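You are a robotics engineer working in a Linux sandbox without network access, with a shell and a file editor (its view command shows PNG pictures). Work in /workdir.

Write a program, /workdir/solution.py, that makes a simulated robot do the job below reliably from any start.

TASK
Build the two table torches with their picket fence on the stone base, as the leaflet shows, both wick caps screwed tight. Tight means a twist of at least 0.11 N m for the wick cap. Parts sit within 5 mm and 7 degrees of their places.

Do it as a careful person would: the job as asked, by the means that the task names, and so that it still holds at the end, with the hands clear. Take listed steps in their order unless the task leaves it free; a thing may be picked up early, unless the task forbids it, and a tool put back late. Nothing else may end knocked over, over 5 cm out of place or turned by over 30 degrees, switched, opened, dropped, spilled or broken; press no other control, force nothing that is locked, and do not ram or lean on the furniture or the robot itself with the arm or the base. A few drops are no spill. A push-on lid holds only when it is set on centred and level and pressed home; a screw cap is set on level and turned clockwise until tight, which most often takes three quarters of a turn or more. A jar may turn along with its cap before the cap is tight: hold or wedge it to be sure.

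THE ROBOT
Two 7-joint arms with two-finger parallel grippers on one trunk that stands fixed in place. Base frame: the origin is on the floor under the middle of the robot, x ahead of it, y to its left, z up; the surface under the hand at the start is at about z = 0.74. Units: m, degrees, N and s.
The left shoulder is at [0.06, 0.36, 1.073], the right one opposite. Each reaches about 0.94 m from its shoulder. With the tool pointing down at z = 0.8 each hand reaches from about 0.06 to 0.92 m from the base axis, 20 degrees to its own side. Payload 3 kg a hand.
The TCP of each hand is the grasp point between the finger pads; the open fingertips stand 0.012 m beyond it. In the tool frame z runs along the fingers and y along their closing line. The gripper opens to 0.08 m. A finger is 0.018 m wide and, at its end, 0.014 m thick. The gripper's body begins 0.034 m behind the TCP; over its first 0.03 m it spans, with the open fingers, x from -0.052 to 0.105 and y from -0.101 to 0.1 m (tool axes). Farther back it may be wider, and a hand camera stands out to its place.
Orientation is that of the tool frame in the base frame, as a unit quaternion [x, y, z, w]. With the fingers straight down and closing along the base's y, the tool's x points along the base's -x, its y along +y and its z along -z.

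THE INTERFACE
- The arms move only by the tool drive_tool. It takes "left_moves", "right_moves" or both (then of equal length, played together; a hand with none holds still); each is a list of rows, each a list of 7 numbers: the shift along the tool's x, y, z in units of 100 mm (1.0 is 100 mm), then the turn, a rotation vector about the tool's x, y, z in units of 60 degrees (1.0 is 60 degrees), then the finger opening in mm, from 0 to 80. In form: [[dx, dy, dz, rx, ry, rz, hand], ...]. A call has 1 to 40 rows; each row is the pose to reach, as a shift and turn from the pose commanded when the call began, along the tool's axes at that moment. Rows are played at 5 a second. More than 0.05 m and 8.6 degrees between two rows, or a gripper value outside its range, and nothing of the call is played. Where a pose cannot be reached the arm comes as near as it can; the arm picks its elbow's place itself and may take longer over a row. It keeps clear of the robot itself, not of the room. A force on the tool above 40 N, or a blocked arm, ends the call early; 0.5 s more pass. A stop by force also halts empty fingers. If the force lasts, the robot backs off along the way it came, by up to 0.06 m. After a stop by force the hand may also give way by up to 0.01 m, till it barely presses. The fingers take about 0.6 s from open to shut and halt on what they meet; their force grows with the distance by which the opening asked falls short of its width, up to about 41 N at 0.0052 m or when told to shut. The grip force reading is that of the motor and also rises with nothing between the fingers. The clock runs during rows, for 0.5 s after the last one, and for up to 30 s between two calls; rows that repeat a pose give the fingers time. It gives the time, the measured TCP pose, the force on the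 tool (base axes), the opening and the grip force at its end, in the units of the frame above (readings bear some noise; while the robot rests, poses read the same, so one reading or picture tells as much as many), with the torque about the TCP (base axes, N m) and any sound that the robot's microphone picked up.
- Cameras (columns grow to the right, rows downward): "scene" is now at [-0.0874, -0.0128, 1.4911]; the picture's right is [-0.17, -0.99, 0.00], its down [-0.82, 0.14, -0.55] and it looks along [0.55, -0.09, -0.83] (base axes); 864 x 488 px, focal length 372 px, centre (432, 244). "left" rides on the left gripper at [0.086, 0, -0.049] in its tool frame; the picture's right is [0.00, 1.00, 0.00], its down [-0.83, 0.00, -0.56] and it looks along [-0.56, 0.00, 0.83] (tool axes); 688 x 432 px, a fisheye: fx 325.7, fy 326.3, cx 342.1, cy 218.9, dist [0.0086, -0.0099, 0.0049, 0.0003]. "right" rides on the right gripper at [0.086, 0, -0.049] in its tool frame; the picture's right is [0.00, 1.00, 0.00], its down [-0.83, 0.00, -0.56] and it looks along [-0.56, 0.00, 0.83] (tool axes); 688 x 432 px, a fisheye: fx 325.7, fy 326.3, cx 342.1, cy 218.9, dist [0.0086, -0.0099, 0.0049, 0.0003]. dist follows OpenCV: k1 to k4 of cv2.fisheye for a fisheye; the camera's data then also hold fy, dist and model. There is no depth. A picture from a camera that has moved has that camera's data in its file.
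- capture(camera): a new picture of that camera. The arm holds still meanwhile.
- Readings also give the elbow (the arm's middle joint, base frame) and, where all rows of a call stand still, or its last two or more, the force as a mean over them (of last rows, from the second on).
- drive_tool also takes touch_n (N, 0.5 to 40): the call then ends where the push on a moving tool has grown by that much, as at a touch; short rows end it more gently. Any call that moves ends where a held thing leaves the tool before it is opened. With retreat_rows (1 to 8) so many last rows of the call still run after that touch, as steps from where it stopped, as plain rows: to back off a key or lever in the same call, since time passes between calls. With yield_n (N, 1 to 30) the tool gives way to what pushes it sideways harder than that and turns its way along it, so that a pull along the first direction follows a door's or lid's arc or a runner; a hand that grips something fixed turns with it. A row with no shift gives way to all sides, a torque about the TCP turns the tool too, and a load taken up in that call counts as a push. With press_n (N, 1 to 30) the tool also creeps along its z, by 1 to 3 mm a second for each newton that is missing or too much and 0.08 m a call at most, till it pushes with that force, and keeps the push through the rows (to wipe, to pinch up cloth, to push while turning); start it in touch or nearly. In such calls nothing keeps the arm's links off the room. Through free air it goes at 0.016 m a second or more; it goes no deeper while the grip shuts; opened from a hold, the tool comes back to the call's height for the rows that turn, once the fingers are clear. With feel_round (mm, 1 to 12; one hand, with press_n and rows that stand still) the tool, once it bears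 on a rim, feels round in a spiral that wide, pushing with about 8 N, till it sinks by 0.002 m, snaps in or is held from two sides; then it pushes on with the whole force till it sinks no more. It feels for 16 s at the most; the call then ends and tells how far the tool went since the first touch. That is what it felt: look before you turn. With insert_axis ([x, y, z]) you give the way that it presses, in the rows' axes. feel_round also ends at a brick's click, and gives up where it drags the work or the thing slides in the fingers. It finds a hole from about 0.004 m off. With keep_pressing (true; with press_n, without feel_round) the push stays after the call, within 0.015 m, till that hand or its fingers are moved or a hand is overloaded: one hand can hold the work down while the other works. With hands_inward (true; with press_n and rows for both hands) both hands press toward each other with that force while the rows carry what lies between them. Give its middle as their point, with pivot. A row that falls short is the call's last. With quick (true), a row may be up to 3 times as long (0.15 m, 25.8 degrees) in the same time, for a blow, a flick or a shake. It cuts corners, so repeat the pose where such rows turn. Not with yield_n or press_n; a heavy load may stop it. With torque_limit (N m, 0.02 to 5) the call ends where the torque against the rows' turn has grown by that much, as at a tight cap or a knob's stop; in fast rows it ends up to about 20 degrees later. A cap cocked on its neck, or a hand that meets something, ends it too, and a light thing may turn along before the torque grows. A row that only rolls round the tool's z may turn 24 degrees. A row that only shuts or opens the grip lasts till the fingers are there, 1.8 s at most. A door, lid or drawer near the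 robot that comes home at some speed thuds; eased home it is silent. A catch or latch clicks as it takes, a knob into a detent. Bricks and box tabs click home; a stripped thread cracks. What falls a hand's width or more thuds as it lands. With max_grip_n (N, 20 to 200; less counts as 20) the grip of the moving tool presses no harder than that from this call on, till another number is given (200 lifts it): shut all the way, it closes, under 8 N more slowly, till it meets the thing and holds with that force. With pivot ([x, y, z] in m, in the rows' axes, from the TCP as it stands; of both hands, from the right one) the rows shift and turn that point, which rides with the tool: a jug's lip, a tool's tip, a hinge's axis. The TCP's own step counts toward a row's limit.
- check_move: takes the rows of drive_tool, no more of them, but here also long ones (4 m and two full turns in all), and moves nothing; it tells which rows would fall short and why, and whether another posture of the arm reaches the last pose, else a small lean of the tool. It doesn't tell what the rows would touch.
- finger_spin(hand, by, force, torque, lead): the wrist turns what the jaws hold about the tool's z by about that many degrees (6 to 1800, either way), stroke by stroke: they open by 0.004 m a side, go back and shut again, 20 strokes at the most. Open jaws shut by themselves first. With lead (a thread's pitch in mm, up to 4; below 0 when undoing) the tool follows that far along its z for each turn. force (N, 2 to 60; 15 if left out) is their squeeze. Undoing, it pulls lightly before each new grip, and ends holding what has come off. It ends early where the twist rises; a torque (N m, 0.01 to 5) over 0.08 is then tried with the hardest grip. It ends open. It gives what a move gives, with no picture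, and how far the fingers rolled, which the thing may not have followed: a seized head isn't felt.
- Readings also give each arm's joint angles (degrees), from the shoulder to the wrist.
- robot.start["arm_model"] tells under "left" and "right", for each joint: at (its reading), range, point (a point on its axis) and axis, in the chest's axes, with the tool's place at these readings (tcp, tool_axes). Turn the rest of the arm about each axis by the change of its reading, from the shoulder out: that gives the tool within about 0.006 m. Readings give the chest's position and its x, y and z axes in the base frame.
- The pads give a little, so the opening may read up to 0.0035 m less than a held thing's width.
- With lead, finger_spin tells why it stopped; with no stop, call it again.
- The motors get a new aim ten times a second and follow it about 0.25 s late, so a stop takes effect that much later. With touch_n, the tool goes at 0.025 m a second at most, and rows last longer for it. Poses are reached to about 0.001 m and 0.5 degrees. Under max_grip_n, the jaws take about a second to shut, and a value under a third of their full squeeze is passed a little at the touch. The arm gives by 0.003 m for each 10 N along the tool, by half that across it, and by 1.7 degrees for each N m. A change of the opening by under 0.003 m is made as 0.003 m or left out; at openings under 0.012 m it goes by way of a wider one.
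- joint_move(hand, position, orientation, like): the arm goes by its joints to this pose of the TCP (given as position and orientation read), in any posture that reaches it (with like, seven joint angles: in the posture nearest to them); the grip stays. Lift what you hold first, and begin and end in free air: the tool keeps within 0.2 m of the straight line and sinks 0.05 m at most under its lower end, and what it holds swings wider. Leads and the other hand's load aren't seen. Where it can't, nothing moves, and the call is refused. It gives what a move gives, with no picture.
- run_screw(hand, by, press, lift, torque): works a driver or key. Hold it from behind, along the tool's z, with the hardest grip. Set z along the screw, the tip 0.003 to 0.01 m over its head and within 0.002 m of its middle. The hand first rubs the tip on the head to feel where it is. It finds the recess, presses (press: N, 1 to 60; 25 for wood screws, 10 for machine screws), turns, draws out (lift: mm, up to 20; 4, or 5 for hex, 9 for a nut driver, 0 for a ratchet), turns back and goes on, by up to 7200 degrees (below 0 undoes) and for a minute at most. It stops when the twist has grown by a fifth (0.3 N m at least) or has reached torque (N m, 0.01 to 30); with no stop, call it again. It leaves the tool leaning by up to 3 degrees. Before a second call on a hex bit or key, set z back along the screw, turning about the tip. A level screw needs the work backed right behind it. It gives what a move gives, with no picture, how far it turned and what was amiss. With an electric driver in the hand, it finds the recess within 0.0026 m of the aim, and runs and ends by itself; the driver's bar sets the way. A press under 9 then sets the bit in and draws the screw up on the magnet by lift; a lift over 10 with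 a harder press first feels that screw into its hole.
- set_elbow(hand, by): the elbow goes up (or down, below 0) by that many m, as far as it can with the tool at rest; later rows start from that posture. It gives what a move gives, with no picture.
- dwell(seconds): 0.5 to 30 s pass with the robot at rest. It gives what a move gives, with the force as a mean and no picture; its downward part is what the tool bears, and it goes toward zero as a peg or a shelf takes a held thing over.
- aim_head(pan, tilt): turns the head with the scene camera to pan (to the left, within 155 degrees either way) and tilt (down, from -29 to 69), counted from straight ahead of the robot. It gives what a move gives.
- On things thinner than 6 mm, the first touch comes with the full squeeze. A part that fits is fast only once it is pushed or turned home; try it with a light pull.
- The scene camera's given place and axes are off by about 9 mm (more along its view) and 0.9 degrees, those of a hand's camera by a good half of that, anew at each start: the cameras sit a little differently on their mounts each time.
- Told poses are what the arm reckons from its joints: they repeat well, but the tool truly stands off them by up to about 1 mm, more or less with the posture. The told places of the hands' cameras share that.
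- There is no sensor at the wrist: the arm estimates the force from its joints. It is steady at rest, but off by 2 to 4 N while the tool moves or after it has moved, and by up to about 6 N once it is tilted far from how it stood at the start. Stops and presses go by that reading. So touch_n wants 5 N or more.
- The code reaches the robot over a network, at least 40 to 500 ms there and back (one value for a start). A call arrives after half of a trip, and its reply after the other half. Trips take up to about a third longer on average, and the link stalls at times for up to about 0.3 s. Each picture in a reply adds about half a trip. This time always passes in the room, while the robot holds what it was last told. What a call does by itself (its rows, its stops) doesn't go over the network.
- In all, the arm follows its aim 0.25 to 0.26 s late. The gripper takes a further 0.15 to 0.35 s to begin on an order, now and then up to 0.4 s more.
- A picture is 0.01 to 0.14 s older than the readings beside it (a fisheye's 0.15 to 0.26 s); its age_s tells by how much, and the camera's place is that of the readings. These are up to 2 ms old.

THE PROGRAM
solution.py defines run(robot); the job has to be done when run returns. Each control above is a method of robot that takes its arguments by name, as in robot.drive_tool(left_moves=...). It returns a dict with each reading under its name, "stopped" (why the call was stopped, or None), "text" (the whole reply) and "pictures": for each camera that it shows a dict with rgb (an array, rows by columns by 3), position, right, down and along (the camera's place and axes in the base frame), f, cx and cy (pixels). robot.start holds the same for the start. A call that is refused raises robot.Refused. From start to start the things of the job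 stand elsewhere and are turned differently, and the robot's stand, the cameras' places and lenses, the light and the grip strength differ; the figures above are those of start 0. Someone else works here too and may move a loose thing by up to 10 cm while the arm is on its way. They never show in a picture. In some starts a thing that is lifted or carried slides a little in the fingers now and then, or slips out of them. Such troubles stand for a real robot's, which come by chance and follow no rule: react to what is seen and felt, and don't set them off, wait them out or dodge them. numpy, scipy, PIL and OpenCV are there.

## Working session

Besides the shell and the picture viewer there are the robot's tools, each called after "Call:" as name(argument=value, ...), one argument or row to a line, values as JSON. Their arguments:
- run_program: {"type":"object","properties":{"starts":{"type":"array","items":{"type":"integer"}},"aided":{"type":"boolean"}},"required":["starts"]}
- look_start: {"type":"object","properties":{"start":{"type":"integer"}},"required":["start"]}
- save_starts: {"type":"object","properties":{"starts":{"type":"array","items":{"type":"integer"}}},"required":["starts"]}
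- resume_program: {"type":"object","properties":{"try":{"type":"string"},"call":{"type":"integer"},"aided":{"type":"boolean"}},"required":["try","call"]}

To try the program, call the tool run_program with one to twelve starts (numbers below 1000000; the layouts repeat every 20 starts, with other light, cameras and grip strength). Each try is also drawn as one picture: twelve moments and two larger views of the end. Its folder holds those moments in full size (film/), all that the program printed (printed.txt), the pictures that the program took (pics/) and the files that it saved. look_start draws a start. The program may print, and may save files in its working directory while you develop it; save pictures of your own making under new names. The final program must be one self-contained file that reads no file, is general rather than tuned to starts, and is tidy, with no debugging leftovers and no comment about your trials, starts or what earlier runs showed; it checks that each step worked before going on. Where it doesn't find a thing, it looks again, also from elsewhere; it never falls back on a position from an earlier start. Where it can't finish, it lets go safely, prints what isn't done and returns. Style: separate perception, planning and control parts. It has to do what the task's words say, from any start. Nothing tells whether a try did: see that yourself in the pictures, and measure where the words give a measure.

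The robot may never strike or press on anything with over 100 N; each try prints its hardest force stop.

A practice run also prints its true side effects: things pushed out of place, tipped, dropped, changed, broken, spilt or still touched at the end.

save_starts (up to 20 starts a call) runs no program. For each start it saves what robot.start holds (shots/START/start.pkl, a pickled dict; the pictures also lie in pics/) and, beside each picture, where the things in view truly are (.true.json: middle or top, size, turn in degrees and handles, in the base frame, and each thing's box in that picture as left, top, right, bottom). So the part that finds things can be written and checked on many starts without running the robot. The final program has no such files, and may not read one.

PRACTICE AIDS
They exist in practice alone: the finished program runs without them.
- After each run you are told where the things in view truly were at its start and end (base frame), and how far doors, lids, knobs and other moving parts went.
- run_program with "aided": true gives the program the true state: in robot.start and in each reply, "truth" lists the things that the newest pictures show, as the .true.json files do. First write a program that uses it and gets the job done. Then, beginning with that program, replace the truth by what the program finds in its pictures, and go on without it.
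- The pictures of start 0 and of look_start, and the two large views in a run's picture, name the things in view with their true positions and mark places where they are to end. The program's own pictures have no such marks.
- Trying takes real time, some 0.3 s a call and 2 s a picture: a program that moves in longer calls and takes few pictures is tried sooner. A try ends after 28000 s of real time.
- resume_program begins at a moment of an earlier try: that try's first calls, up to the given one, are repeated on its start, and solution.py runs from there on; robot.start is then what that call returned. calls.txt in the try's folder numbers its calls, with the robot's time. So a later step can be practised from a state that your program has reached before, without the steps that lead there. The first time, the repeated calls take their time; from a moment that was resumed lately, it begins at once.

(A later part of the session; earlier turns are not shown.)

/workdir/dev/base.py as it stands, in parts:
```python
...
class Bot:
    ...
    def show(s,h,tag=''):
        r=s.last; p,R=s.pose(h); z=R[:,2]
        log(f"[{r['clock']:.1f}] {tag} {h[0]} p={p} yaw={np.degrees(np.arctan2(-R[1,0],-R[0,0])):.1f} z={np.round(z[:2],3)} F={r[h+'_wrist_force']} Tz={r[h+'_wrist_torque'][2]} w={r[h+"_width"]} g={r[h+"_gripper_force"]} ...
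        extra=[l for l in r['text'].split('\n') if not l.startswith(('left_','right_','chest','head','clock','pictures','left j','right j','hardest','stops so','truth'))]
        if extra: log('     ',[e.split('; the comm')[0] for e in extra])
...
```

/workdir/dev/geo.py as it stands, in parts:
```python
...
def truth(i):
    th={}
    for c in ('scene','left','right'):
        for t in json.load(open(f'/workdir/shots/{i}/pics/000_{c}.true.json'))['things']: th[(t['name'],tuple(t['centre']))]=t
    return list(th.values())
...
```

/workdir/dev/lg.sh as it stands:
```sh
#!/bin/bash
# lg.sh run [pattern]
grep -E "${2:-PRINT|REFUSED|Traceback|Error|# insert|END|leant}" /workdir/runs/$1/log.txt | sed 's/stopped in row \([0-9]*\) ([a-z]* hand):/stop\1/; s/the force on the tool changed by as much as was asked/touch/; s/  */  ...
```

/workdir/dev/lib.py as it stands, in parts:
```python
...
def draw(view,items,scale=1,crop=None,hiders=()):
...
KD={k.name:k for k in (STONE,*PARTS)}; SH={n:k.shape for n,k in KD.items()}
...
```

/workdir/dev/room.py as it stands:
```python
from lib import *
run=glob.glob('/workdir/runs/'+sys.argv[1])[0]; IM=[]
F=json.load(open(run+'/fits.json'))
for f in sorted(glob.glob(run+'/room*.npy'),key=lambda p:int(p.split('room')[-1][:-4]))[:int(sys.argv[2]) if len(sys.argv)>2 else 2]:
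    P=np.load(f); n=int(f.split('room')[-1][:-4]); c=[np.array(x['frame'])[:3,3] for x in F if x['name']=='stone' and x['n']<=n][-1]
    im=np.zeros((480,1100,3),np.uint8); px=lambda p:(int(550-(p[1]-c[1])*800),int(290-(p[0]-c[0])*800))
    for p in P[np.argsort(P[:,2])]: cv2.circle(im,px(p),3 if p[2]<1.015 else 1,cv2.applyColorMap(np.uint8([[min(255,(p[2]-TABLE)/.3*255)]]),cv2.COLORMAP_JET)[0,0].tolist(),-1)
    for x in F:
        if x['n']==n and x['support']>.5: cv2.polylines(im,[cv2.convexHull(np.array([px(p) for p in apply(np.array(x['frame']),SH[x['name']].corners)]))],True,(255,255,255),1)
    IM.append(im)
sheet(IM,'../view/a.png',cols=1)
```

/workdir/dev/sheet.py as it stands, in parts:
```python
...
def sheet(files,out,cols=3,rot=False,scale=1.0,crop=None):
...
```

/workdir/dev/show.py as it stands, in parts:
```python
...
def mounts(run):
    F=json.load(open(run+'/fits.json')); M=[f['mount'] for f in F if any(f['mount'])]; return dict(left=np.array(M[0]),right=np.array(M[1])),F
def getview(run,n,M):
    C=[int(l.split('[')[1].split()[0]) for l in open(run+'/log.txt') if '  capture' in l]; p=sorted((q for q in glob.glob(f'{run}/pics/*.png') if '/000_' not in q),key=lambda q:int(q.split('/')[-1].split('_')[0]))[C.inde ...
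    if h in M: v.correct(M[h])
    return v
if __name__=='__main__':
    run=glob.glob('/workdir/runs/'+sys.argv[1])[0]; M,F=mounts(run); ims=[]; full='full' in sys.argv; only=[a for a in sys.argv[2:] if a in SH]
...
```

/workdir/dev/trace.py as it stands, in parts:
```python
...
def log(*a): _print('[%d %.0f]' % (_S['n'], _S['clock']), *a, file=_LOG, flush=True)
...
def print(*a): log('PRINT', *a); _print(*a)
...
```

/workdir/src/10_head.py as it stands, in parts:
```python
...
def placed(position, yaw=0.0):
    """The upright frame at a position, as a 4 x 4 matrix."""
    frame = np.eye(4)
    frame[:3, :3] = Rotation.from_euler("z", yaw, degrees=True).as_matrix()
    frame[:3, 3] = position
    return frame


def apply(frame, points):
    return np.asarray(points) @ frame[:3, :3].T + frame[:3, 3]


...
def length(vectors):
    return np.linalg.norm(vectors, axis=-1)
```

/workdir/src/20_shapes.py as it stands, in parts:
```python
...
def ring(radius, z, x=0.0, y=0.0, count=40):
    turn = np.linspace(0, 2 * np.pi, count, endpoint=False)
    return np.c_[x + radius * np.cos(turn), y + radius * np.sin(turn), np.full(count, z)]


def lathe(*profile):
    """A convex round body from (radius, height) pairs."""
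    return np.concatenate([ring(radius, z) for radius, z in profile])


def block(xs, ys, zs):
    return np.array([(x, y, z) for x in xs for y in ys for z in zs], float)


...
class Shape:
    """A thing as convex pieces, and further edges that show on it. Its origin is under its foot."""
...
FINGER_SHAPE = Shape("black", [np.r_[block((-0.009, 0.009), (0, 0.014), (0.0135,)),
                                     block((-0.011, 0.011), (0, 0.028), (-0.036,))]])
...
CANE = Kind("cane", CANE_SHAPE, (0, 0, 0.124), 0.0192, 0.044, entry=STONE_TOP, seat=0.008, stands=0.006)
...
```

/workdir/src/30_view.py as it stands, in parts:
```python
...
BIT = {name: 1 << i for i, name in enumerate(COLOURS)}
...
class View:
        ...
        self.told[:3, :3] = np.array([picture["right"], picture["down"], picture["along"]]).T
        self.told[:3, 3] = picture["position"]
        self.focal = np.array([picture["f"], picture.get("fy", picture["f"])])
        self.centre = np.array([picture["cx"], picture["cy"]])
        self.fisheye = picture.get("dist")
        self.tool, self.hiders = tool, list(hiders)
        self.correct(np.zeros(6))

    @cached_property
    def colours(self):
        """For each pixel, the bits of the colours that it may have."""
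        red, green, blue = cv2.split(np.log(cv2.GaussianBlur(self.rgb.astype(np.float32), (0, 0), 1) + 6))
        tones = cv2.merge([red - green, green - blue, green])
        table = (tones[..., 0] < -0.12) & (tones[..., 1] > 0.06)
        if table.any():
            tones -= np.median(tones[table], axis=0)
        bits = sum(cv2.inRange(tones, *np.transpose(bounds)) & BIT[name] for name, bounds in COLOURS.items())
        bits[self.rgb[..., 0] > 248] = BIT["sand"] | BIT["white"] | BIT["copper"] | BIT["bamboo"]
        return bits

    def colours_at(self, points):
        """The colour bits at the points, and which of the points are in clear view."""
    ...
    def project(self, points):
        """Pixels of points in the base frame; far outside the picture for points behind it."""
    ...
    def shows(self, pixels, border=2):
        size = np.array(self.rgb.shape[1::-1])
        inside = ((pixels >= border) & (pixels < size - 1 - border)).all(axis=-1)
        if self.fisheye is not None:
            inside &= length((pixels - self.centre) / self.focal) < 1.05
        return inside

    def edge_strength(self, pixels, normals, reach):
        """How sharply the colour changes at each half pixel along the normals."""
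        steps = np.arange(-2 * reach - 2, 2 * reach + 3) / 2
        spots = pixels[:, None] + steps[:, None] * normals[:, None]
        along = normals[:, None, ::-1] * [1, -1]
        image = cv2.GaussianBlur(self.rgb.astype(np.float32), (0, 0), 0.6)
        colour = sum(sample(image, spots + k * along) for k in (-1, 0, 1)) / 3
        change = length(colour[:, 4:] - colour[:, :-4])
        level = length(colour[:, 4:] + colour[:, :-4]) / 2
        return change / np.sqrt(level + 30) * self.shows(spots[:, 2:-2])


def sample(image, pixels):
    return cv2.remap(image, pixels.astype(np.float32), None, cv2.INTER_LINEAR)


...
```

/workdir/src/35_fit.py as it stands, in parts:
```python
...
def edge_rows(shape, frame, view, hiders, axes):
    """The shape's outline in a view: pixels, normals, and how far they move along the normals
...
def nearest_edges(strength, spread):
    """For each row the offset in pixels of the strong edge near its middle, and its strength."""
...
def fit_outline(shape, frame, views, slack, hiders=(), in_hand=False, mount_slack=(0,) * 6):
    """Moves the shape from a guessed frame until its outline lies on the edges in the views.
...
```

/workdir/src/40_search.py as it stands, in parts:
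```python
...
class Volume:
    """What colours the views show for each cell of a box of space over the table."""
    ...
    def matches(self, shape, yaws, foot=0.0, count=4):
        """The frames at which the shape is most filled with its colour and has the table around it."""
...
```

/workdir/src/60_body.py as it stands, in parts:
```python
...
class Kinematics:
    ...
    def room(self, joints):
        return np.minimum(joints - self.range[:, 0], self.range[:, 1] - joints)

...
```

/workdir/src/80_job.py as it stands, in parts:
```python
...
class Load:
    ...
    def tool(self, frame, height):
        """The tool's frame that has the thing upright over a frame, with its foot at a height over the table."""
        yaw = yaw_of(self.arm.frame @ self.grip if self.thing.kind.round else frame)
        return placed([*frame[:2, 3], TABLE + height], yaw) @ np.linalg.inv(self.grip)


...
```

```bash
cd /workdir; dev/lg.sh 016_start3 . | grep -v -E "capture|n10" | sed -n '/# transfer (.fence/,/PRINT/p' | head -30; echo;  dev/lg.sh 016_start18 . | grep -v -E "capture|n10" | sed -n '/# transfer (.fence/,/PRINT/p' | head -30; echo; dev/lg.sh 016_start10 "fit.* n[12] |PRINT|# insert" 150 | sed 's/lean/l/; s/ yaw [-0-9.]*//; s/ at \[[^]]*\]//'
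```

```text
[65 115] # transfer ('fence', array([-12.2, 2.1]), 'left pitch 0 yaw 83 -89 cost 4.64 via 100') cpu 0.5
[66 120] l drive p=[396.5 -1.4 887.2] yaw 83.8 pit -0.0 w=34.2 F=[0.1, 1.1, -1.3] j=[-58, -32, 107, 136, 46, 44, 99]
[67 120] fit fence n1 sup 0.76 at [376.9 1.7 740. ] lean 0.0 yaw 173.7 by [ 0.3 -0.5 0. ] [0. 0. 0.] ERR [-1.1 0.5 0. ] tilt 0
[68 125] l drive T p=[395.6 -0.8 802.3] yaw 83.7 pit -0.0 w=34.2 F=[1.0, 0.4, -1.4] j=[-71, -40, 124, 133, 60, 38, 90]
[69 125] fit fence n1 sup 0.53 at [376.7 1.8 740. ] lean 0.0 yaw 173.7 by [ 0.2 -0. 0. ] [ 0. 0. -0.1] ERR [-1.3 0.6 0. ] tilt 0
[70 126] l drive T p=[395.6 -0.7 802.3] yaw 83.7 pit 0.1 w=34.2 F=[1.9, 0.3, -1.3] j=[-71, -40, 124, 133, 60, 38, 91]
[71 128] l drive p=[395.4 -0.8 803.1] yaw 83.7 pit 0.1 w=8.1 F=[0.5, 0.0, 1.3] j=[-71, -40, 124, 133, 59, 38, 91]
[72 130] l drive p=[395.3 0.5 836.7] yaw 83.7 pit 0.1 w=8.1 F=[0.8, 1.1, -2.0] j=[-66, -36, 118, 135, 54, 39, 94]
[73 136] l drive p=[ 473.6 -18.3 1055.1] yaw -73.9 pit 0.1 w=3.6 F=[0.3, 0.9, -1.3] j=[-28, 10, 73, 117, -11, 61, -24]
[74 138] l drive p=[ 479.6 -20.5 1055.2] yaw -89.8 pit 0.2 w=3.6 F=[1.2, 2.7, -1.2] j=[-28, 13, 74, 116, -14, 61, -38]
[75 139] l drive p=[521. -19.5 975.3] yaw -90.3 pit -0.1 w=3.6 F=[1.1, 0.6, -0.8] j=[-16, 27, 60, 113, -28, 56, -32]
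[77 141] l drive p=[480.9 -19.3 976.2] yaw -90.3 pit -0.1 w=3.6 F=[0.3, 1.1, -1.8] j=[-20, 22, 66, 120, -25, 53, -31]
[78 141] PRINT Trying to fit the picket fence: the fence is no longer in the fingers.

[67 129] # transfer ('fence', array([-11. , 1.3]), 'left pitch 0 yaw -98 -89 cost 3.70 via 000') cpu 0.1
[68 134] l drive p=[619.3 -5.3 887. ] yaw -98.9 pit 0.1 w=34.2 F=[-0.4, -2.2, -0.3] j=[3, 39, 35, 98, -28, 51, -49]
[69 134] fit fence n1 sup 0.68 at [639.1 -7.6 740. ] lean 0.0 yaw -8.5 by [-1. -0.1 0. ] [0. 0. 0.1] ERR [ 0.2 -0.3 0. ] tilt 0
[70 139] l drive T p=[620.8 -5. 801.4] yaw -98.4 pit -0.0 w=34.2 F=[0.4, -1.6, 0.8] j=[6, 48, 30, 97, -32, 44, -47]
[71 139] fit fence n1 sup 0.61 at [639. -7.8 740. ] lean 0.0 yaw -8.9 by [-0.1 -0.2 0. ] [ 0. 0. -0.3] ERR [-0. -0.5 0. ] tilt 0
[72 141] l drive T p=[620.6 -4.2 802.7] yaw -99.0 pit 0.2 w=34.2 F=[-0.4, -1.9, 0.0] j=[6, 48, 30, 97, -32, 45, -47]
[73 143] l drive p=[620.6 -4.4 803.2] yaw -99.0 pit 0.2 w=8.2 F=[-0.2, -2.1, 0.6] j=[6, 47, 30, 97, -32, 44, -47]
[74 145] l drive p=[620.4 -4.7 837.2] yaw -99.0 pit 0.2 w=8.0 F=[0.3, -1.8, -2.3] j=[5, 44, 32, 98, -30, 47, -48]
[75 148] l drive p=[ 730.9 -20.8 1055.4] yaw -90.0 pit -0.3 w=3.6 F=[-0.7, -0.8, -2.1] j=[16, 53, 32, 45, -25, 87, -52]
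[76 150] l drive p=[692.8 -20.5 976.3] yaw -89.4 pit 0.2 w=3.6 F=[-0.8, -1.1, -2.1] j=[7, 45, 36, 73, -26, 69, -46]
[78 152] l drive p=[733.6 -18.8 975.9] yaw -89.4 pit 0.2 w=3.6 F=[-0.1, -0.6, -1.3] j=[11, 54, 33, 56, -27, 76, -50]
[79 152] PRINT Trying to fit the picket fence: the fence is no longer in the fingers.

[0 0] fit stone n1 sup 1.00 l 0.0 by [-6.4 0.9 0. ] [0. 0. 0.2] 
[30 56] fit cane n1 sup 0.45 l 0.0 by [2.7 8. 0. ] [0. 0. 0.] ERR [ 5.4 20.5 0. ] tilt 0
[30 56] PRINT Trying to fit the left cane: the cane is no longer where it was.
[58 109] fit cane n1 sup 0.78 l 0.0 by [-1.9 -9.6 0. ] [0. 0. 0.] ERR [-0.7 -0.2 0. ] tilt 0
[60 114] fit cane n1 sup 0.77 l 0.0 by [ 1.4 -1.3 0. ] [0. 0. 0.] ERR [ 0.7 -1.5 0. ] tilt 0
[68 127] fit cane HELD n2 sup 0.92 l 1.3 by [-0.4 -0. 0.1] [-0.2 1.3 -0. ] ERR [-0.4 0.5 -1.1] tilt 0
[68 127] fit stone n2 sup 1.00 l 0.0 by [-2.8 0.1 0. ] [0. 0. 0.2] ERR [-1.6 0.5 0. ] tilt 0
[70 134] # insert ('cane', 'foot-seat -0.3') cpu 0.2
[73 138] fit cane n1 sup 0.93 l 0.7 by [ 0.4 0. -0.3] [ 0.5 0.4 -0. ] ERR [-0.9 0.5 -0.3] tilt 0
[76 144] fit cane n1 sup 0.86 l 0.0 by [ 1.2 -0.9 0. ] [0. 0. 0.] ERR [-1.1 0.5 0. ] tilt 0
[78 150] fit cane n1 sup 0.76 l 0.0 by [ 1.3 -0. 0. ] [0. 0. 0.] ERR [0.1 0.4 0. ] tilt 0
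[86 164] fit cane HELD n2 sup 0.99 l 1.2 by [-0.8 -0. -0.1] [-0. 1.4 -0. ] ERR [0.2 0.4 0.4] tilt 0
[86 164] fit stone n2 sup 0.91 l 0.0 by [0.2 0. 0. ] [ 0. 0. -0.] ERR [-1.4 0.6 0. ] tilt 0
[88 170] # insert ('cane', 'foot-seat 0.2') cpu 0.2
[91 174] fit cane n1 sup 0.96 l 0.3 by [-0. -0.1 -0.5] [0.2 0.2 0. ] ERR [ 0.4 0.7 -0.5] tilt 0
[94 183] fit fence n1 sup 0.68 l 0.0 by [-0.2 0.7 0. ] [ 0. 0. -1.3] ERR [-0.8 1.5 0. ] tilt 0
[95 187] PRINT Trying to fit the picket fence: the hand met something on its way to the fence.
[123 241] fit fence n1 sup 0.63 l 0.0 by [-1.6 2.2 0. ] [0. 0. 0.] ERR [-1.1 1.6 0. ] tilt 0
[125 246] fit fence n1 sup 0.57 l 0.0 by [-0.3 -0.9 0. ] [ 0. 0. -0.1] ERR [-1.3 0.6 0. ] tilt 0
[133 259] fit fence HELD n2 sup 0.64 l 2.1 by [-0.6 -0.4 -2.8] [ 1.8 0.5 -0.2] ERR [-1.2 0.1 2.2] tilt 2
[133 259] fit stone n2 sup 0.99 l 0.0 by [-2.7 0.8 0. ] [0. 0. 0.1] ERR [-1.9 0.6 0. ] tilt 0
[133 259] fit cane n2 sup 0.91 l 0.5 by [-0.2 0.2 -0. ] [-0.1 -0.1 -0. ] ERR [-1.6 0.5 -0.3] tilt 0
[133 259] fit cane n2 sup 0.93 l 0.5 by [-0.6 -0.3 0. ] [ 0.3 -0.4 0. ] ERR [-1.2 0. -0.5] tilt 0
[135 268] # insert ('fence', 'foot-seat 2.2') cpu 0.3
[138 273] fit fence n1 sup 0.63 l 0.5 by [0. 0.7 0.5] [ 0.1 -0.5 0.2] ERR [-1.7 0.5 0.5] tilt 0
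[141 283] fit basket n1 sup 0.58 l 0.0 by [-0. -0.6 0. ] [0. 0. 0.] ERR [-0.9 0. 0. ] tilt 0
[143 288] fit basket n1 sup 0.49 l 0.0 by [0.1 0.9 0. ] [0. 0. 0.] ERR [-0.9 0.9 0. ] tilt 0
[143 288] PRINT Trying to fit the left basket: the basket is no longer where it was.
[171 340] fit basket n1 sup 0.57 l 0.0 by [ 0.3 -1. 0. ] [0. 0. 0.] ERR [-0.6 -0.3 0. ] tilt 0
[173 345] fit basket n1 sup 0.54 l 0.0 by [-0.3 1.3 0. ] [0. 0. 0.] ERR [-0.9 1. 0. ] tilt 0
[181 358] fit basket HELD n2 sup 0.75 l 0.3 by [ 0.8 -0.2 -1.2] [-0.1 0.2 0. ] ERR [-2.2 -0. 1.1] tilt 0
[181 358] fit stone n2 sup 1.00 l 0.0 by [-2.5 0.5 0. ] [0. 0. 0.1] ERR [-1.6 0.6 0. ] tilt 0
[181 358] fit cane n2 sup 0.88 l 1.6 by [ 0.8 -0.7 0.1] [0.9 0.7 0. ] ERR [-0.8 0.5 -0.3] tilt 2
[183 365] # insert ('basket', 'foot-seat 1.8') cpu 0.3
[186 369] fit basket n1 sup 0.63 l 2.0 by [-0.7 0.7 1.2] [ 1.4 1.4 -0. ] ERR [-0.5 0. 1.2] tilt 2
[189 376] fit basket n1 sup 0.71 l 0.0 by [0.8 0.2 0. ] [0. 0. 0.] ERR [-0.7 0.3 0. ] tilt 0
[191 382] fit basket n1 sup 0.50 l 0.0 by [0.6 0.4 0. ] [0. 0. 0.] ERR [-0.1 0.7 0. ] tilt 0
[199 395] fit basket HELD n2 sup 0.72 l 0.3 by [ 1.8 -0.1 -1. ] [-0. 0.6 -0. ] ERR [-1.8 0.1 1.7] tilt 0
[199 395] fit stone n2 sup 0.90 l 0.0 by [-0.1 0.4 0. ] [ 0. 0. -0.] ERR [-1.7 1. 0. ] tilt 0
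[199 395] fit cane n2 sup 0.86 l 0.4 by [0.3 0. 0. ] [-0. 0.2 0. ] ERR [-1.5 0.5 -0.5] tilt 0
[201 401] # insert ('basket', 'foot-seat 1.2') cpu 0.3
[204 405] fit basket n1 sup 0.60 l 1.2 by [ 0.9 -0.1 2.6] [-0.2 -1.2 -0. ] ERR [-0.5 -0.5 2.6] tilt 0
[207 414] fit canister n1 sup 0.74 l 0.0 by [ 0.8 -0.6 0. ] [0. 0. 0.] ERR [ 1.3 -1.7 -0.5] tilt 0
[209 419] fit canister n1 sup 0.73 l 0.0 by [ 0.8 -0.4 0. ] [0. 0. 0.] ERR [ 2.1 -2. -0.5] tilt 0
[217 432] fit canister HELD n2 sup 0.50 l 1.9 by [-0.2 -0.3 -0.3] [ 1.7 0.8 -0. ] ERR [ 2. -0.8 0.7] tilt 0
[217 432] fit stone n2 sup 0.99 l 0.0 by [ 2.6 -1.8 0. ] [ 0. 0. -0.] ERR [ 0.9 -0.8 0. ] tilt 0
[217 432] fit basket n2 sup 0.60 l 1.3 by [ 0.1 -0.9 0.1] [-0.6 -0.4 0. ] ERR [ 2.1 -1.8 1.3] tilt 2
[219 439] # insert ('canister', 'foot-seat 0.6') cpu 0.3
[222 443] fit canister n1 sup 0.71 l 0.2 by [-0. 0.1 -0. ] [-0.1 -0.1 0. ] ERR [ 1.7 -0.6 -0. ] tilt 2
[225 452] fit canister n1 sup 0.65 l 0.0 by [1.2 0.1 0. ] [0. 0. 0.] ERR [ 0.5 -0.3 -0.5] tilt 0
[227 458] fit canister n1 sup 0.60 l 0.0 by [ 0.5 -0.9 0. ] [0. 0. 0.] ERR [ 1. -1.2 -0.5] tilt 0
[235 471] fit canister HELD n2 sup 0.49 l 1.7 by [-0.8 -0.3 -0.7] [2. 0.1 0. ] ERR [ 0.5 -1.5 0.8] tilt 0
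[235 471] fit canister HELD n2 sup 0.67 l 6.7 by [-6.5 -0.2 0.6] [1.9 6.5 0. ] ERR [ 2.9 -0. -0.4] tilt 0
[235 471] fit stone n2 sup 0.93 l 0.0 by [-0.1 -0.2 0. ] [0. 0. 0.] ERR [ 0.8 -1. 0. ] tilt 0
[235 471] fit basket n2 sup 0.70 l 0.5 by [-1.3 -0.1 -0.2] [0.2 0.7 0. ] ERR [ 1.3 -2.6 2.4] tilt 0
[237 479] # insert ('canister', 'foot-seat 0.3') cpu 0.4
[240 483] fit canister n1 sup 0.74 l 0.5 by [-0.4 -0.1 0.7] [ 0.1 -0.4 -0. ] ERR [-0.1 -2. 0.7] tilt 0
[244 491] fit cap n1 sup 0.74 l 0.0 by [ 0.9 -1.3 0. ] [0. 0. 0.] ERR [ 1.4 -1.4 0.5] tilt 0
[246 497] fit cap n1 sup 0.66 l 0.0 by [ 1. -0.7 0. ] [0. 0. 0.] ERR [ 2.4 -2.1 0.5] tilt 0
[254 510] fit cap HELD n2 sup 0.29 l 0.5 by [-0.9 -0.2 0.6] [0.4 0.4 0. ] ERR [2.8 0.1 0.2] tilt 0
[254 510] fit cap HELD n2 sup 0.58 l 4.7 by [-3.7 -0.1 3.6] [ 0.3 -4.6 0. ] ERR [ 6. 0.1 -2.8] tilt 0
[254 510] fit stone n2 sup 0.99 l 0.0 by [0.4 0.3 0. ] [ 0. 0. -0.] ERR [ 1.2 -0.8 0. ] tilt 0
[254 510] fit canister n2 sup 0.78 l 0.8 by [-1.1 0.4 0. ] [-0.3 -0.6 -0. ] ERR [ 2.6 -1. 0. ] tilt 1
[256 515] # insert ('cap', 'foot-seat -1.2') cpu 0.4
[259 520] fit cap n1 sup 0.09 l 0.1 by [0.5 0.6 1.5] [-0.1 0.1 0. ] ERR [19.4 1. 3.5] tilt 27
[259 520] PRINT Trying to fit the left cap: the cap is not seen on its seat.
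[291 574] fit canister n1 sup 0.12 l 0.9 by [-0. 0. 0.] [-0. -0. 0.] ERR [ 4.6 -0.5 0. ] tilt 0
[298 586] PRINT Trying to tighten the left cap: the canister is not seen clearly.
[326 633] fit canister n1 sup 0.17 l 0.9 by [-0.1 0.1 0. ] [-0. -0. 0.] ERR [ 4.1 -0.3 0. ] tilt 0
[333 646] PRINT Trying to tighten the left cap: the canister is not seen clearly.
[362 694] fit canister n1 sup 0.17 l 0.9 by [0. 0.1 0. ] [-0. 0. 0.] ERR [ 4.1 -0.1 0. ] tilt 0
[369 706] PRINT Trying to tighten the left cap: the canister is not seen clearly.
[369 706] PRINT Not done: tighten the left cap, fit the right cap, tighten the right cap.
```

```bash
cd /workdir/dev; python3 show.py 016_start10 173 181 209 217 246 254 basket canister cap; cp ../view/a.png ../view/b.png; python3 - <<'E'
from show import *
ims=[]
for run,ns in (('016_start18',(71,77)),('016_start10',(291,))):
    run='/workdir/runs/'+run; M,F=mounts(run)
    ims+=[np.ascontiguousarray(getview(run,n,M).rgb[::-1,::-1,::-1]) for n in ns]
sheet(ims,'../view/a.png',cols=2)
E
```

```text
(no output)
```

View /workdir/view/b.png

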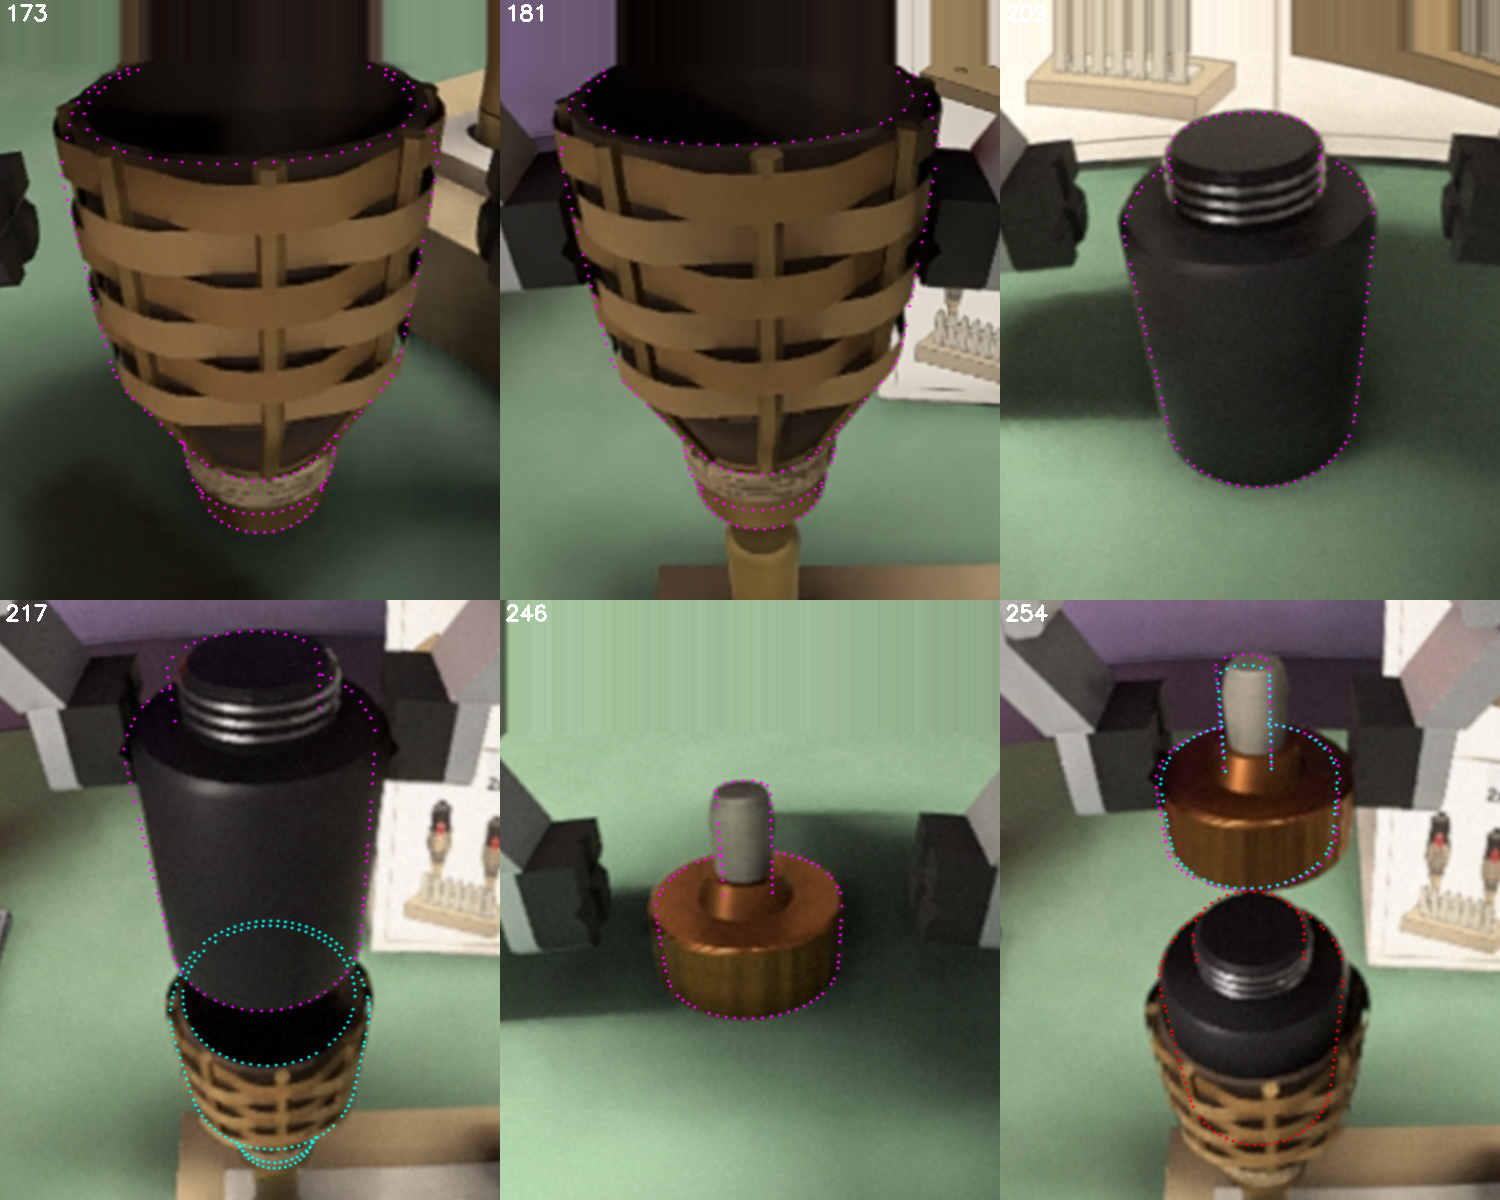

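View /workdir/view/a.png

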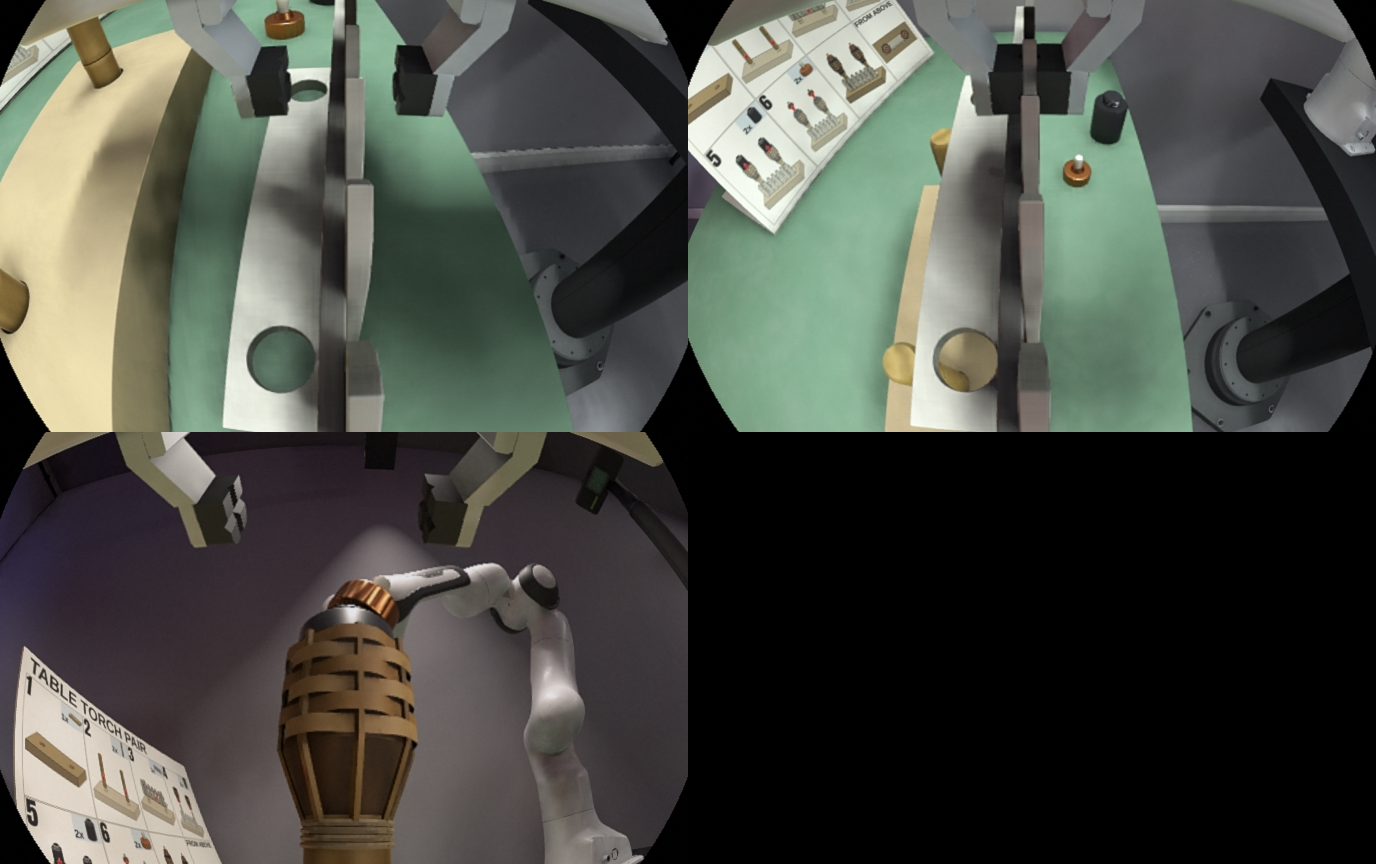

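```bash
cd /workdir
cd dev; python3 - <<'E'
from geo import *
print({t['name']:(t['size'],t.get('foot_top_z')) for t in truth(0)})
E
cat > dimfit.py <<'E'
from show import *
def cap(p): return Shape('copper',[lathe((p['r0'],0),(.0155,p['z1']),(.0155,p['z2']),(p['r3'],p['z3'])),lathe((p['rw0'],p['zw0']),(p['rw'],p['zw1']),(p['rt'],p['h']))],[ring(p['re'],p['ze'])],spacing=.0015)
def canister(p): return Shape('black',[lathe((p['r0'],0),(.0205,p['z1']),(.0205,p['z2']),(p['r3'],p['z3'])),lathe((p['rn'],.05),(p['rn'],p['zn']),(p['rt'],.065))])
def basket(p): return Shape('wicker',[lathe((p['r0'],0),(p['r0'],.02)),lathe((p['r1'],p['z1']),(p['r1'],p['z2'])),lathe((p['r3'],p['z3']),(p['r4'],p['z4']),(p['r5'],p['z5']),(p['r6'],.088))],[ring(p['re'],.088)])
def cane(p): return Shape('bamboo',[lathe((p['r0'],0),(p['r'],p['z1']),(p['r'],p['z2']),(p['r3'],.14))],[ring(p['r3'],.14)])
def fence(p):
    PK=((p['w'],0),(p['w'],p['z1']),(p['w2'],p['z2']),(0,p['h']))
    return Shape('white',[block((p['xw'],p['xb']),(-p['L'],p['L']),(0,p['t'])),block((p['xw'],p['xr']),(-p['L'],p['L']),(p['r0'],p['r1']))]+[np.concatenate([block((p['xf'],p['xw']),(y-h,y+h),(z,)) for h,z in PK]) for y in p['pitch']*np.arange(-3,4)],[ring(p['rh'],p['t'],y=y) for y in (-.07,.07)],spacing=.003)
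P0=dict(cap=dict(r0=.015,z1=.001,z2=.013,r3=.0145,z3=.014,rw0=.004,zw0=.018,rw=.0048,zw1=.029,rt=.0036,h=.033,re=.0146,ze=.014),
 canister=dict(r0=.0195,z1=.002,z2=.052,r3=.0188,z3=.055,rn=.012,zn=.063,rt=.0112),
 basket=dict(r0=.014,r1=.0157,z1=.01,z2=.019,r3=.0145,z3=.02,r4=.0255,z4=.046,r5=.026,z5=.081,r6=.0235,re=.0217),
 cane=dict(r0=.0083,r=.0099,z1=.005,z2=.135,r3=.0083),
 fence=dict(w=.009,z1=.064,w2=.006,z2=.072,h=.078,xw=-.019,xb=.019,L=.095,t=.008,xr=-.0155,r0=.047,r1=.055,xf=-.023,pitch=.028,rh=.0116))
def fingers(v,w): return [(FINGER_SHAPE,v.tool@placed((0,0,0),y)@placed((0,w/2,0))) for y in (0,180)]
def data(name,runs,placed_too=False):
    D=[]
    for r in runs:
        for run in glob.glob('/workdir/runs/'+r):
            M,F=mounts(run)
            for f in F:
                W=np.array(f['frame'])
                if f['name']==name and f['views']<=2 and f['support']>.28 and (f['held'] or W[2,3]<.75):
                    v=getview(run,f['n'],M); k=KD[name]; v.hiders=fingers(v,k.width if f['held'] else k.opening)
                    if name=='cane' and not f['held']: continue
                    D.append([[v],W,f['held']])
            if name in('fence','basket'):
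                n=min(f['n'] for f in F if f['views']==10); C=[int(l.split('[')[1].split()[0]) for l in open(run+'/log.txt') if '  capture' in l]
                V=[getview(run,c,M) for c in C if c<=n][1:]
                for f in F:
                    if f['n']==n and f['name']==name and f['support']>.5: D+=[[[v],np.array(f['frame']),False] for v in V if length(v.eye-np.array(f['frame'])[:3,3])<.33 and v.shows(v.project(apply(np.array(f['frame']),SH[name].corners))).all()]
    return D
def refit(sh,D,name):
    s=[]
    for d in D:
        V,W,held=d; t=1.5 if held else .2
        f=fit_outline(sh,W,V,(.002,.002,.0015,t,t,name=='fence')); d[1]=f.frame; s.append(round(float(f.support),2))
    return s
def score(sh,D):
    o=[]
    for V,W,_ in D:
        px,nm,_=edge_rows(sh,W,V[0],(),W)
        if len(px)<5: continue
        e=V[0].edge_strength(px,nm,3); off,pk=nearest_edges(e,1.5); o.append(np.mean(np.minimum(pk,1)*np.exp(-.5*(off/.9)**2)))
    return np.mean(o)
if __name__=='__main__':
    name=sys.argv[1]; D=data(name,sys.argv[2:]); p=dict(P0[name]); mk=globals()[name]; print(len(D),refit(mk(p),D,name))
    for step in (.0008,.0005,.0003,.0003,.00015):
        best=score(mk(p),D)
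        for k in p:
            for sg in (1,-1):
                while True:
                    q=dict(p); q[k]+=sg*step/(3 if k=='pitch' else 1); s=score(mk(q),D)
                    if s>best+2e-4: best,p=s,q
                    else: break
        s=refit(mk(p),D,name)
    print(round(best,3),s,{k:round(v,4) for k,v in p.items()})
    D.sort(key=lambda d:length(d[0][0].eye-d[1][:3,3])); sheet([draw(d[0][0],[(mk(p),d[1])],2,(400,560)) for d in D[:6:2]+D[-1:]],f'../view/{name}.png',cols=4)
E
python3 - <<'E'
s=open('/workdir/src/30_view.py').read()
s=s.replace('''        image = cv2.GaussianBlur(self.rgb.astype(np.float32), (0, 0), 0.6)
        colour = sum(sample(image, spots + k * along) for k in (-1, 0, 1)) / 3
''','''        colour = sum(sample(self.smooth, spots + k * along) for k in (-1, 0, 1)) / 3
''').replace('''    @cached_property
    def colours(self):''','''    @cached_property
    def smooth(self):
        return cv2.GaussianBlur(self.rgb.astype(np.float32), (0, 0), 0.6)

    @cached_property
    def colours(self):''')
open('/workdir/src/30_view.py','w').write(s)
E
(python3 dimfit.py cap 016_start10; python3 dimfit.py canister 016_start10;  python3 dimfit.py cane '016_*'; python3 dimfit.py basket '016_*' ) > /tmp/a.txt 2>&1 & python3 dimfit.py fence '016_*' 015_start10; wait; cat /tmp/a.txt; python3 -c "
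import cv2,numpy as np
cv2.imwrite('../view/a.png',np.vstack([cv2.imread('../view/%s.png'%n) for n in ('cap','canister')]));cv2.imwrite('../view/b.png',np.vstack([cv2.imread('../view/%s.png'%n) for n in ('basket','fence')]))"
```

```text
{'small picket fence': ([0.19, 0.043, 0.078], [0.74, 0.818]), 'bamboo cane': ([0.02, 0.02, 0.14], [0.746, 0.886]), 'torch basket': ([0.053, 0.053, 0.088], [0.74, 0.828]), 'torch canister': ([0.042, 0.042, 0.065], [0.74, 0.805]), 'wick cap': ([0.032, 0.032, 0.033], [0.74, 0.773]), 'leaflet': ([0.42, 0.193, 0.265], [0.74, 1.005]), 'cane holder': ([0.12, 0.06, 0.03], [0.74, 0.77]), 'pink rugby ball': ([0.176, 0.104, 0.104], [0.744, 0.848]), 'torch base stone': ([0.24, 0.11, 0.036], [0.74, 0.776])}
35 [0.78, 0.54, 0.86, 0.85, 0.7, 0.66, 0.75, 0.77, 0.64, 0.73, 0.66, 0.68, 0.8, 0.74, 0.65, 0.73, 0.66, 0.69, 0.72, 0.74, 0.55, 0.72, 0.72, 0.69, 0.7, 0.65, 0.63, 0.66, 0.68, 0.73, 0.6, 0.65, 0.67, 0.82, 0.76]
0.739 [0.85, 0.74, 0.78, 0.76, 0.79, 0.73, 0.81, 0.79, 0.85, 0.83, 0.78, 0.82, 0.88, 0.8, 0.76, 0.89, 0.82, 0.81, 0.83, 0.89, 0.72, 0.9, 0.83, 0.8, 0.82, 0.87, 0.82, 0.79, 0.83, 0.85, 0.71, 0.79, 0.79, 0.91, 0.83] {'w': 0.009, 'z1': 0.0634, 'w2': 0.0059, 'z2': 0.072, 'h': 0.0788, 'xw': -0.019, 'xb': 0.019, 'L': 0.095, 't': 0.008, 'xr': -0.0147, 'r0': 0.0465, 'r1': 0.0558, 'xf': -0.023, 'pitch': 0.028, 'rh': 0.0106}
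4 [0.7, 0.7, 0.61, 0.48]
0.778 [0.9, 0.86, 0.99, 0.67] {'r0': 0.015, 'z1': 0.0002, 'z2': 0.0138, 'r3': 0.0142, 'z3': 0.0145, 'rw0': 0.0044, 'zw0': 0.0191, 'rw': 0.0051, 'zw1': 0.0303, 'rt': 0.0033, 'h': 0.033, 're': 0.0146, 'ze': 0.0132}
7 [0.75, 0.72, 0.87, 0.75, 0.83, 0.88, 0.71]
0.818 [0.91, 0.83, 0.92, 0.86, 0.96, 0.95, 0.84] {'r0': 0.0192, 'z1': 0.0019, 'z2': 0.0523, 'r3': 0.0196, 'z3': 0.0549, 'rn': 0.0125, 'zn': 0.0629, 'rt': 0.0112}
6 [0.97, 0.98, 0.86, 0.93, 0.99, 0.98]
0.888 [0.98, 0.98, 0.87, 0.97, 0.98, 0.97] {'r0': 0.0086, 'r': 0.0099, 'z1': 0.0031, 'z2': 0.1351, 'r3': 0.0083}
11 [0.75, 0.68, 0.69, 0.66, 0.66, 0.76, 0.74, 0.71, 0.65, 0.81, 0.76]
0.733 [0.77, 0.74, 0.86, 0.73, 0.85, 0.79, 0.73, 0.83, 0.7, 0.86, 0.8] {'r0': 0.0144, 'r1': 0.016, 'z1': 0.0124, 'z2': 0.0179, 'r3': 0.015, 'z3': 0.0205, 'r4': 0.0255, 'z4': 0.0455, 'r5': 0.0257, 'z5': 0.0813, 'r6': 0.0232, 're': 0.0217}
```

View /workdir/view/a.png

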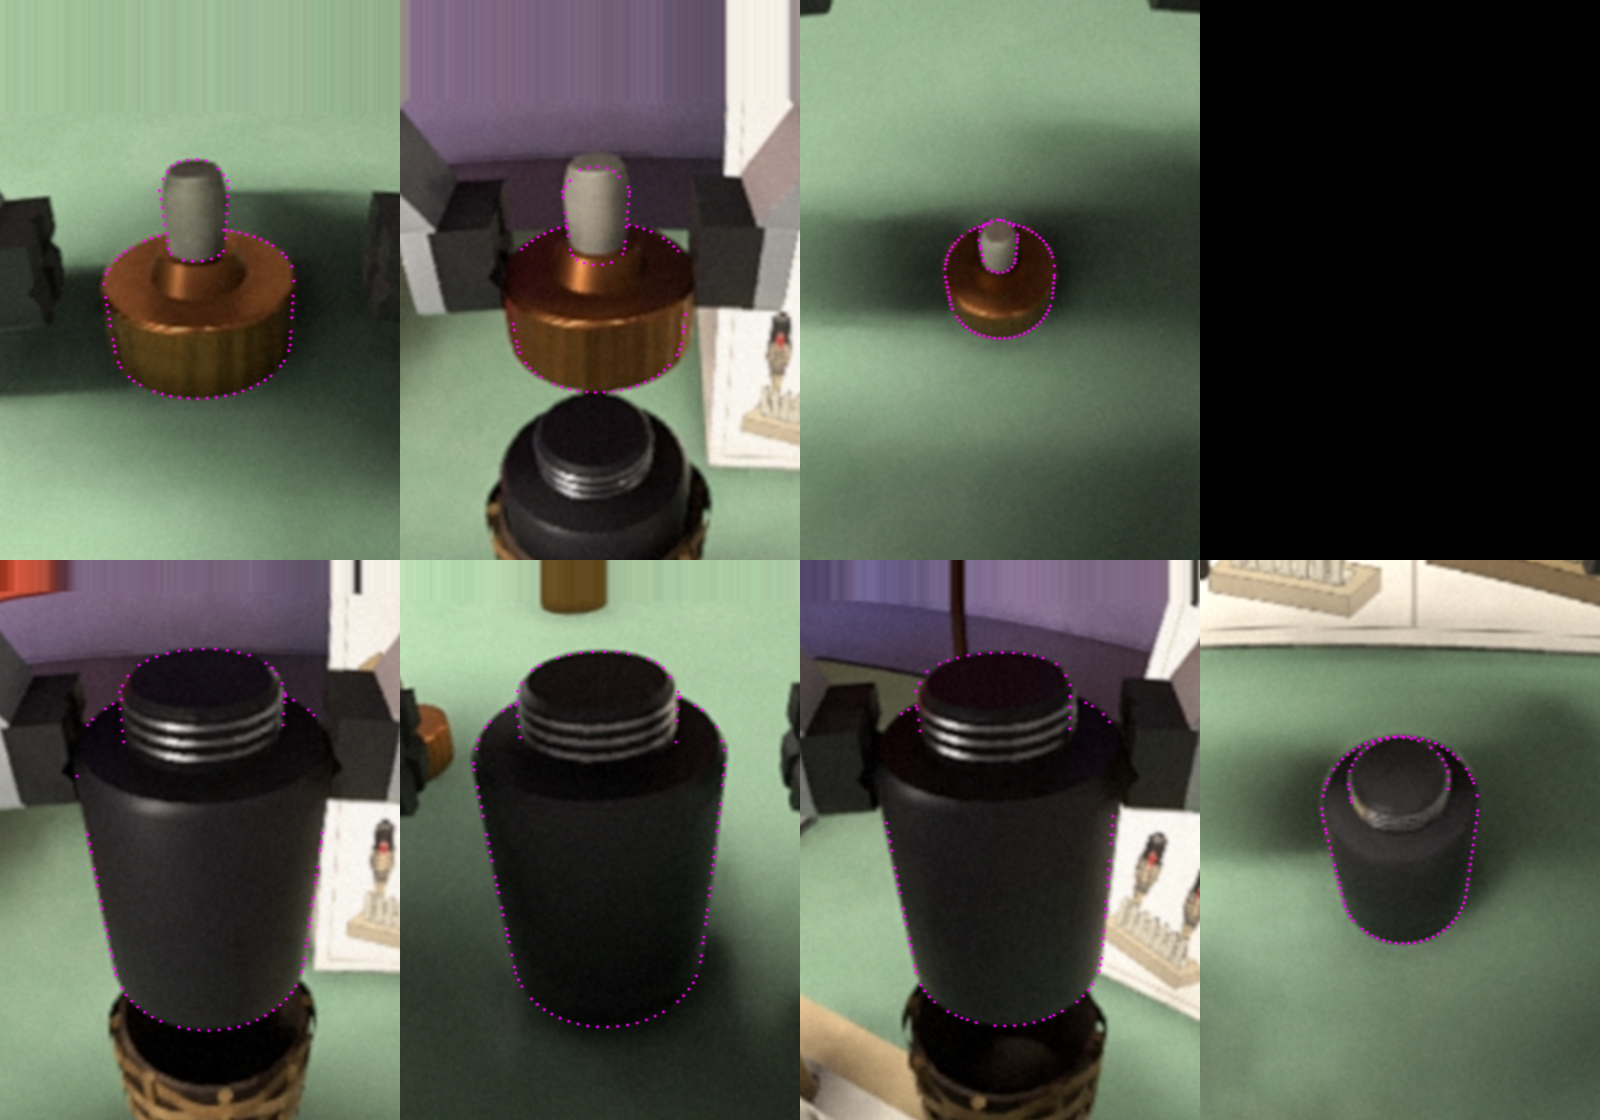

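```bash
cd /workdir/dev; sed -i "s/(\.0155,p/(.016,p/g; s/(\.0205,p/(.021,p/g; s/(p\['r'\],p/(.01,p/g; s/cap=dict(.*/cap=dict(r0=.0154,z1=.0008,z2=.013,r3=.0148,z3=.0142,rw0=.0044,zw0=.019,rw=.0051,zw1=.030,rt=.0035,h=.033,re=.0156,ze=.0139),/; s/canister=dict(.*/canister=dict(r0=.0196,z1=.002,z2=.052,r3=.0196,z3=.055,rn=.0126,zn=.063,rt=.0114),/; s/\[ring(p\['r3'\],.14)\]/[]/; s/^ basket=dict(.*/ basket=dict(r0=.0144,r1=.016,z1=.011,z2=.018,r3=.015,z3=.0205,r4=.026,z4=.0455,r5=.0262,z5=.0813,r6=.0236,re=.022),/" dimfit.py; (python3 dimfit.py cap 016_start10; python3 dimfit.py cane '016_*' 015_start10) > /tmp/a.txt 2>&1 & python3 dimfit.py canister 016_start10; python3 dimfit.py basket '016_*'; wait; cat /tmp/a.txt;  python3 -c "
import cv2,numpy as np
cv2.imwrite('../view/a.png',cv2.resize(np.vstack([cv2.imread('../view/%s.png'%n) for n in ('cap','basket','fence')]),None,fx=.8,fy=.8,interpolation=cv2.INTER_AREA))"; ./lg.sh 016_start10 "cane n10"
python3 - <<'E'
from show import *
run='/workdir/runs/016_start10'; M,F=mounts(run); C=[int(l.split('[')[1].split()[0]) for l in open(run+'/log.txt') if '  capture' in l]
V=[getview(run,n,M) for n in C if 6<=n<=28]
vol=Volume(V,(.494,.04),(.26,.6),.17)
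print([(round(s,2),(f[:2,3]*1000).round().tolist()) for s,f in vol.matches(CANE.shape,[0],.006,5)])
p=np.array([.436,.358,.82]); ims=[]
for v in V:
    px=v.project(p[None])
    if v.shows(px)[0]:
        im=v.rgb[:,:,::-1].copy(); b=im.copy(); b[v.colours&BIT['bamboo']>0]=(255,0,255); ims.append(cv2.resize(np.vstack([cv2.getRectSubPix(x,(130,130),tuple(map(float,px[0]))) for x in (im,b)]),None,fx=1.5,fy=1.5))
sheet(ims,'../view/b.png',cols=8)
E
```

```text
7 [0.83, 0.89, 0.8, 0.85, 0.91, 0.76, 0.82]
0.806 [0.85, 0.92, 0.92, 0.84, 0.96, 0.92, 0.86] {'r0': 0.0196, 'z1': 0.0019, 'z2': 0.0528, 'r3': 0.0196, 'z3': 0.055, 'rn': 0.0126, 'zn': 0.0622, 'rt': 0.0114}
11 [0.73, 0.72, 0.68, 0.72, 0.65, 0.78, 0.74, 0.74, 0.73, 0.83, 0.82]
0.741 [0.8, 0.76, 0.84, 0.76, 0.83, 0.84, 0.74, 0.83, 0.73, 0.83, 0.84] {'r0': 0.0149, 'r1': 0.016, 'z1': 0.011, 'z2': 0.018, 'r3': 0.0158, 'z3': 0.0207, 'r4': 0.026, 'z4': 0.0455, 'r5': 0.0262, 'z5': 0.0815, 'r6': 0.0234, 're': 0.022}
4 [0.86, 0.85, 0.81, 0.49]
0.771 [0.81, 0.88, 0.95, 0.69] {'r0': 0.0151, 'z1': 0.0005, 'z2': 0.0135, 'r3': 0.014, 'z3': 0.015, 'rw0': 0.0046, 'zw0': 0.0192, 'rw': 0.0051, 'zw1': 0.0304, 'rt': 0.0035, 'h': 0.033, 're': 0.0153, 'ze': 0.0142}
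8 [0.97, 0.98, 0.85, 0.87, 0.99, 1.0, 1.0, 0.95]
0.895 [1.0, 0.99, 0.91, 0.9, 0.98, 0.99, 0.98, 0.96] {'r0': 0.0083, 'r': 0.0099, 'z1': 0.0037, 'z2': 0.1363, 'r3': 0.0083}
[(0.73, [444.0, 295.0]), (0.64, [439.0, 370.0]), (0.33, [484.0, -370.0]), (0.31, [449.0, 405.0]), (0.28, [454.0, 330.0])]
```

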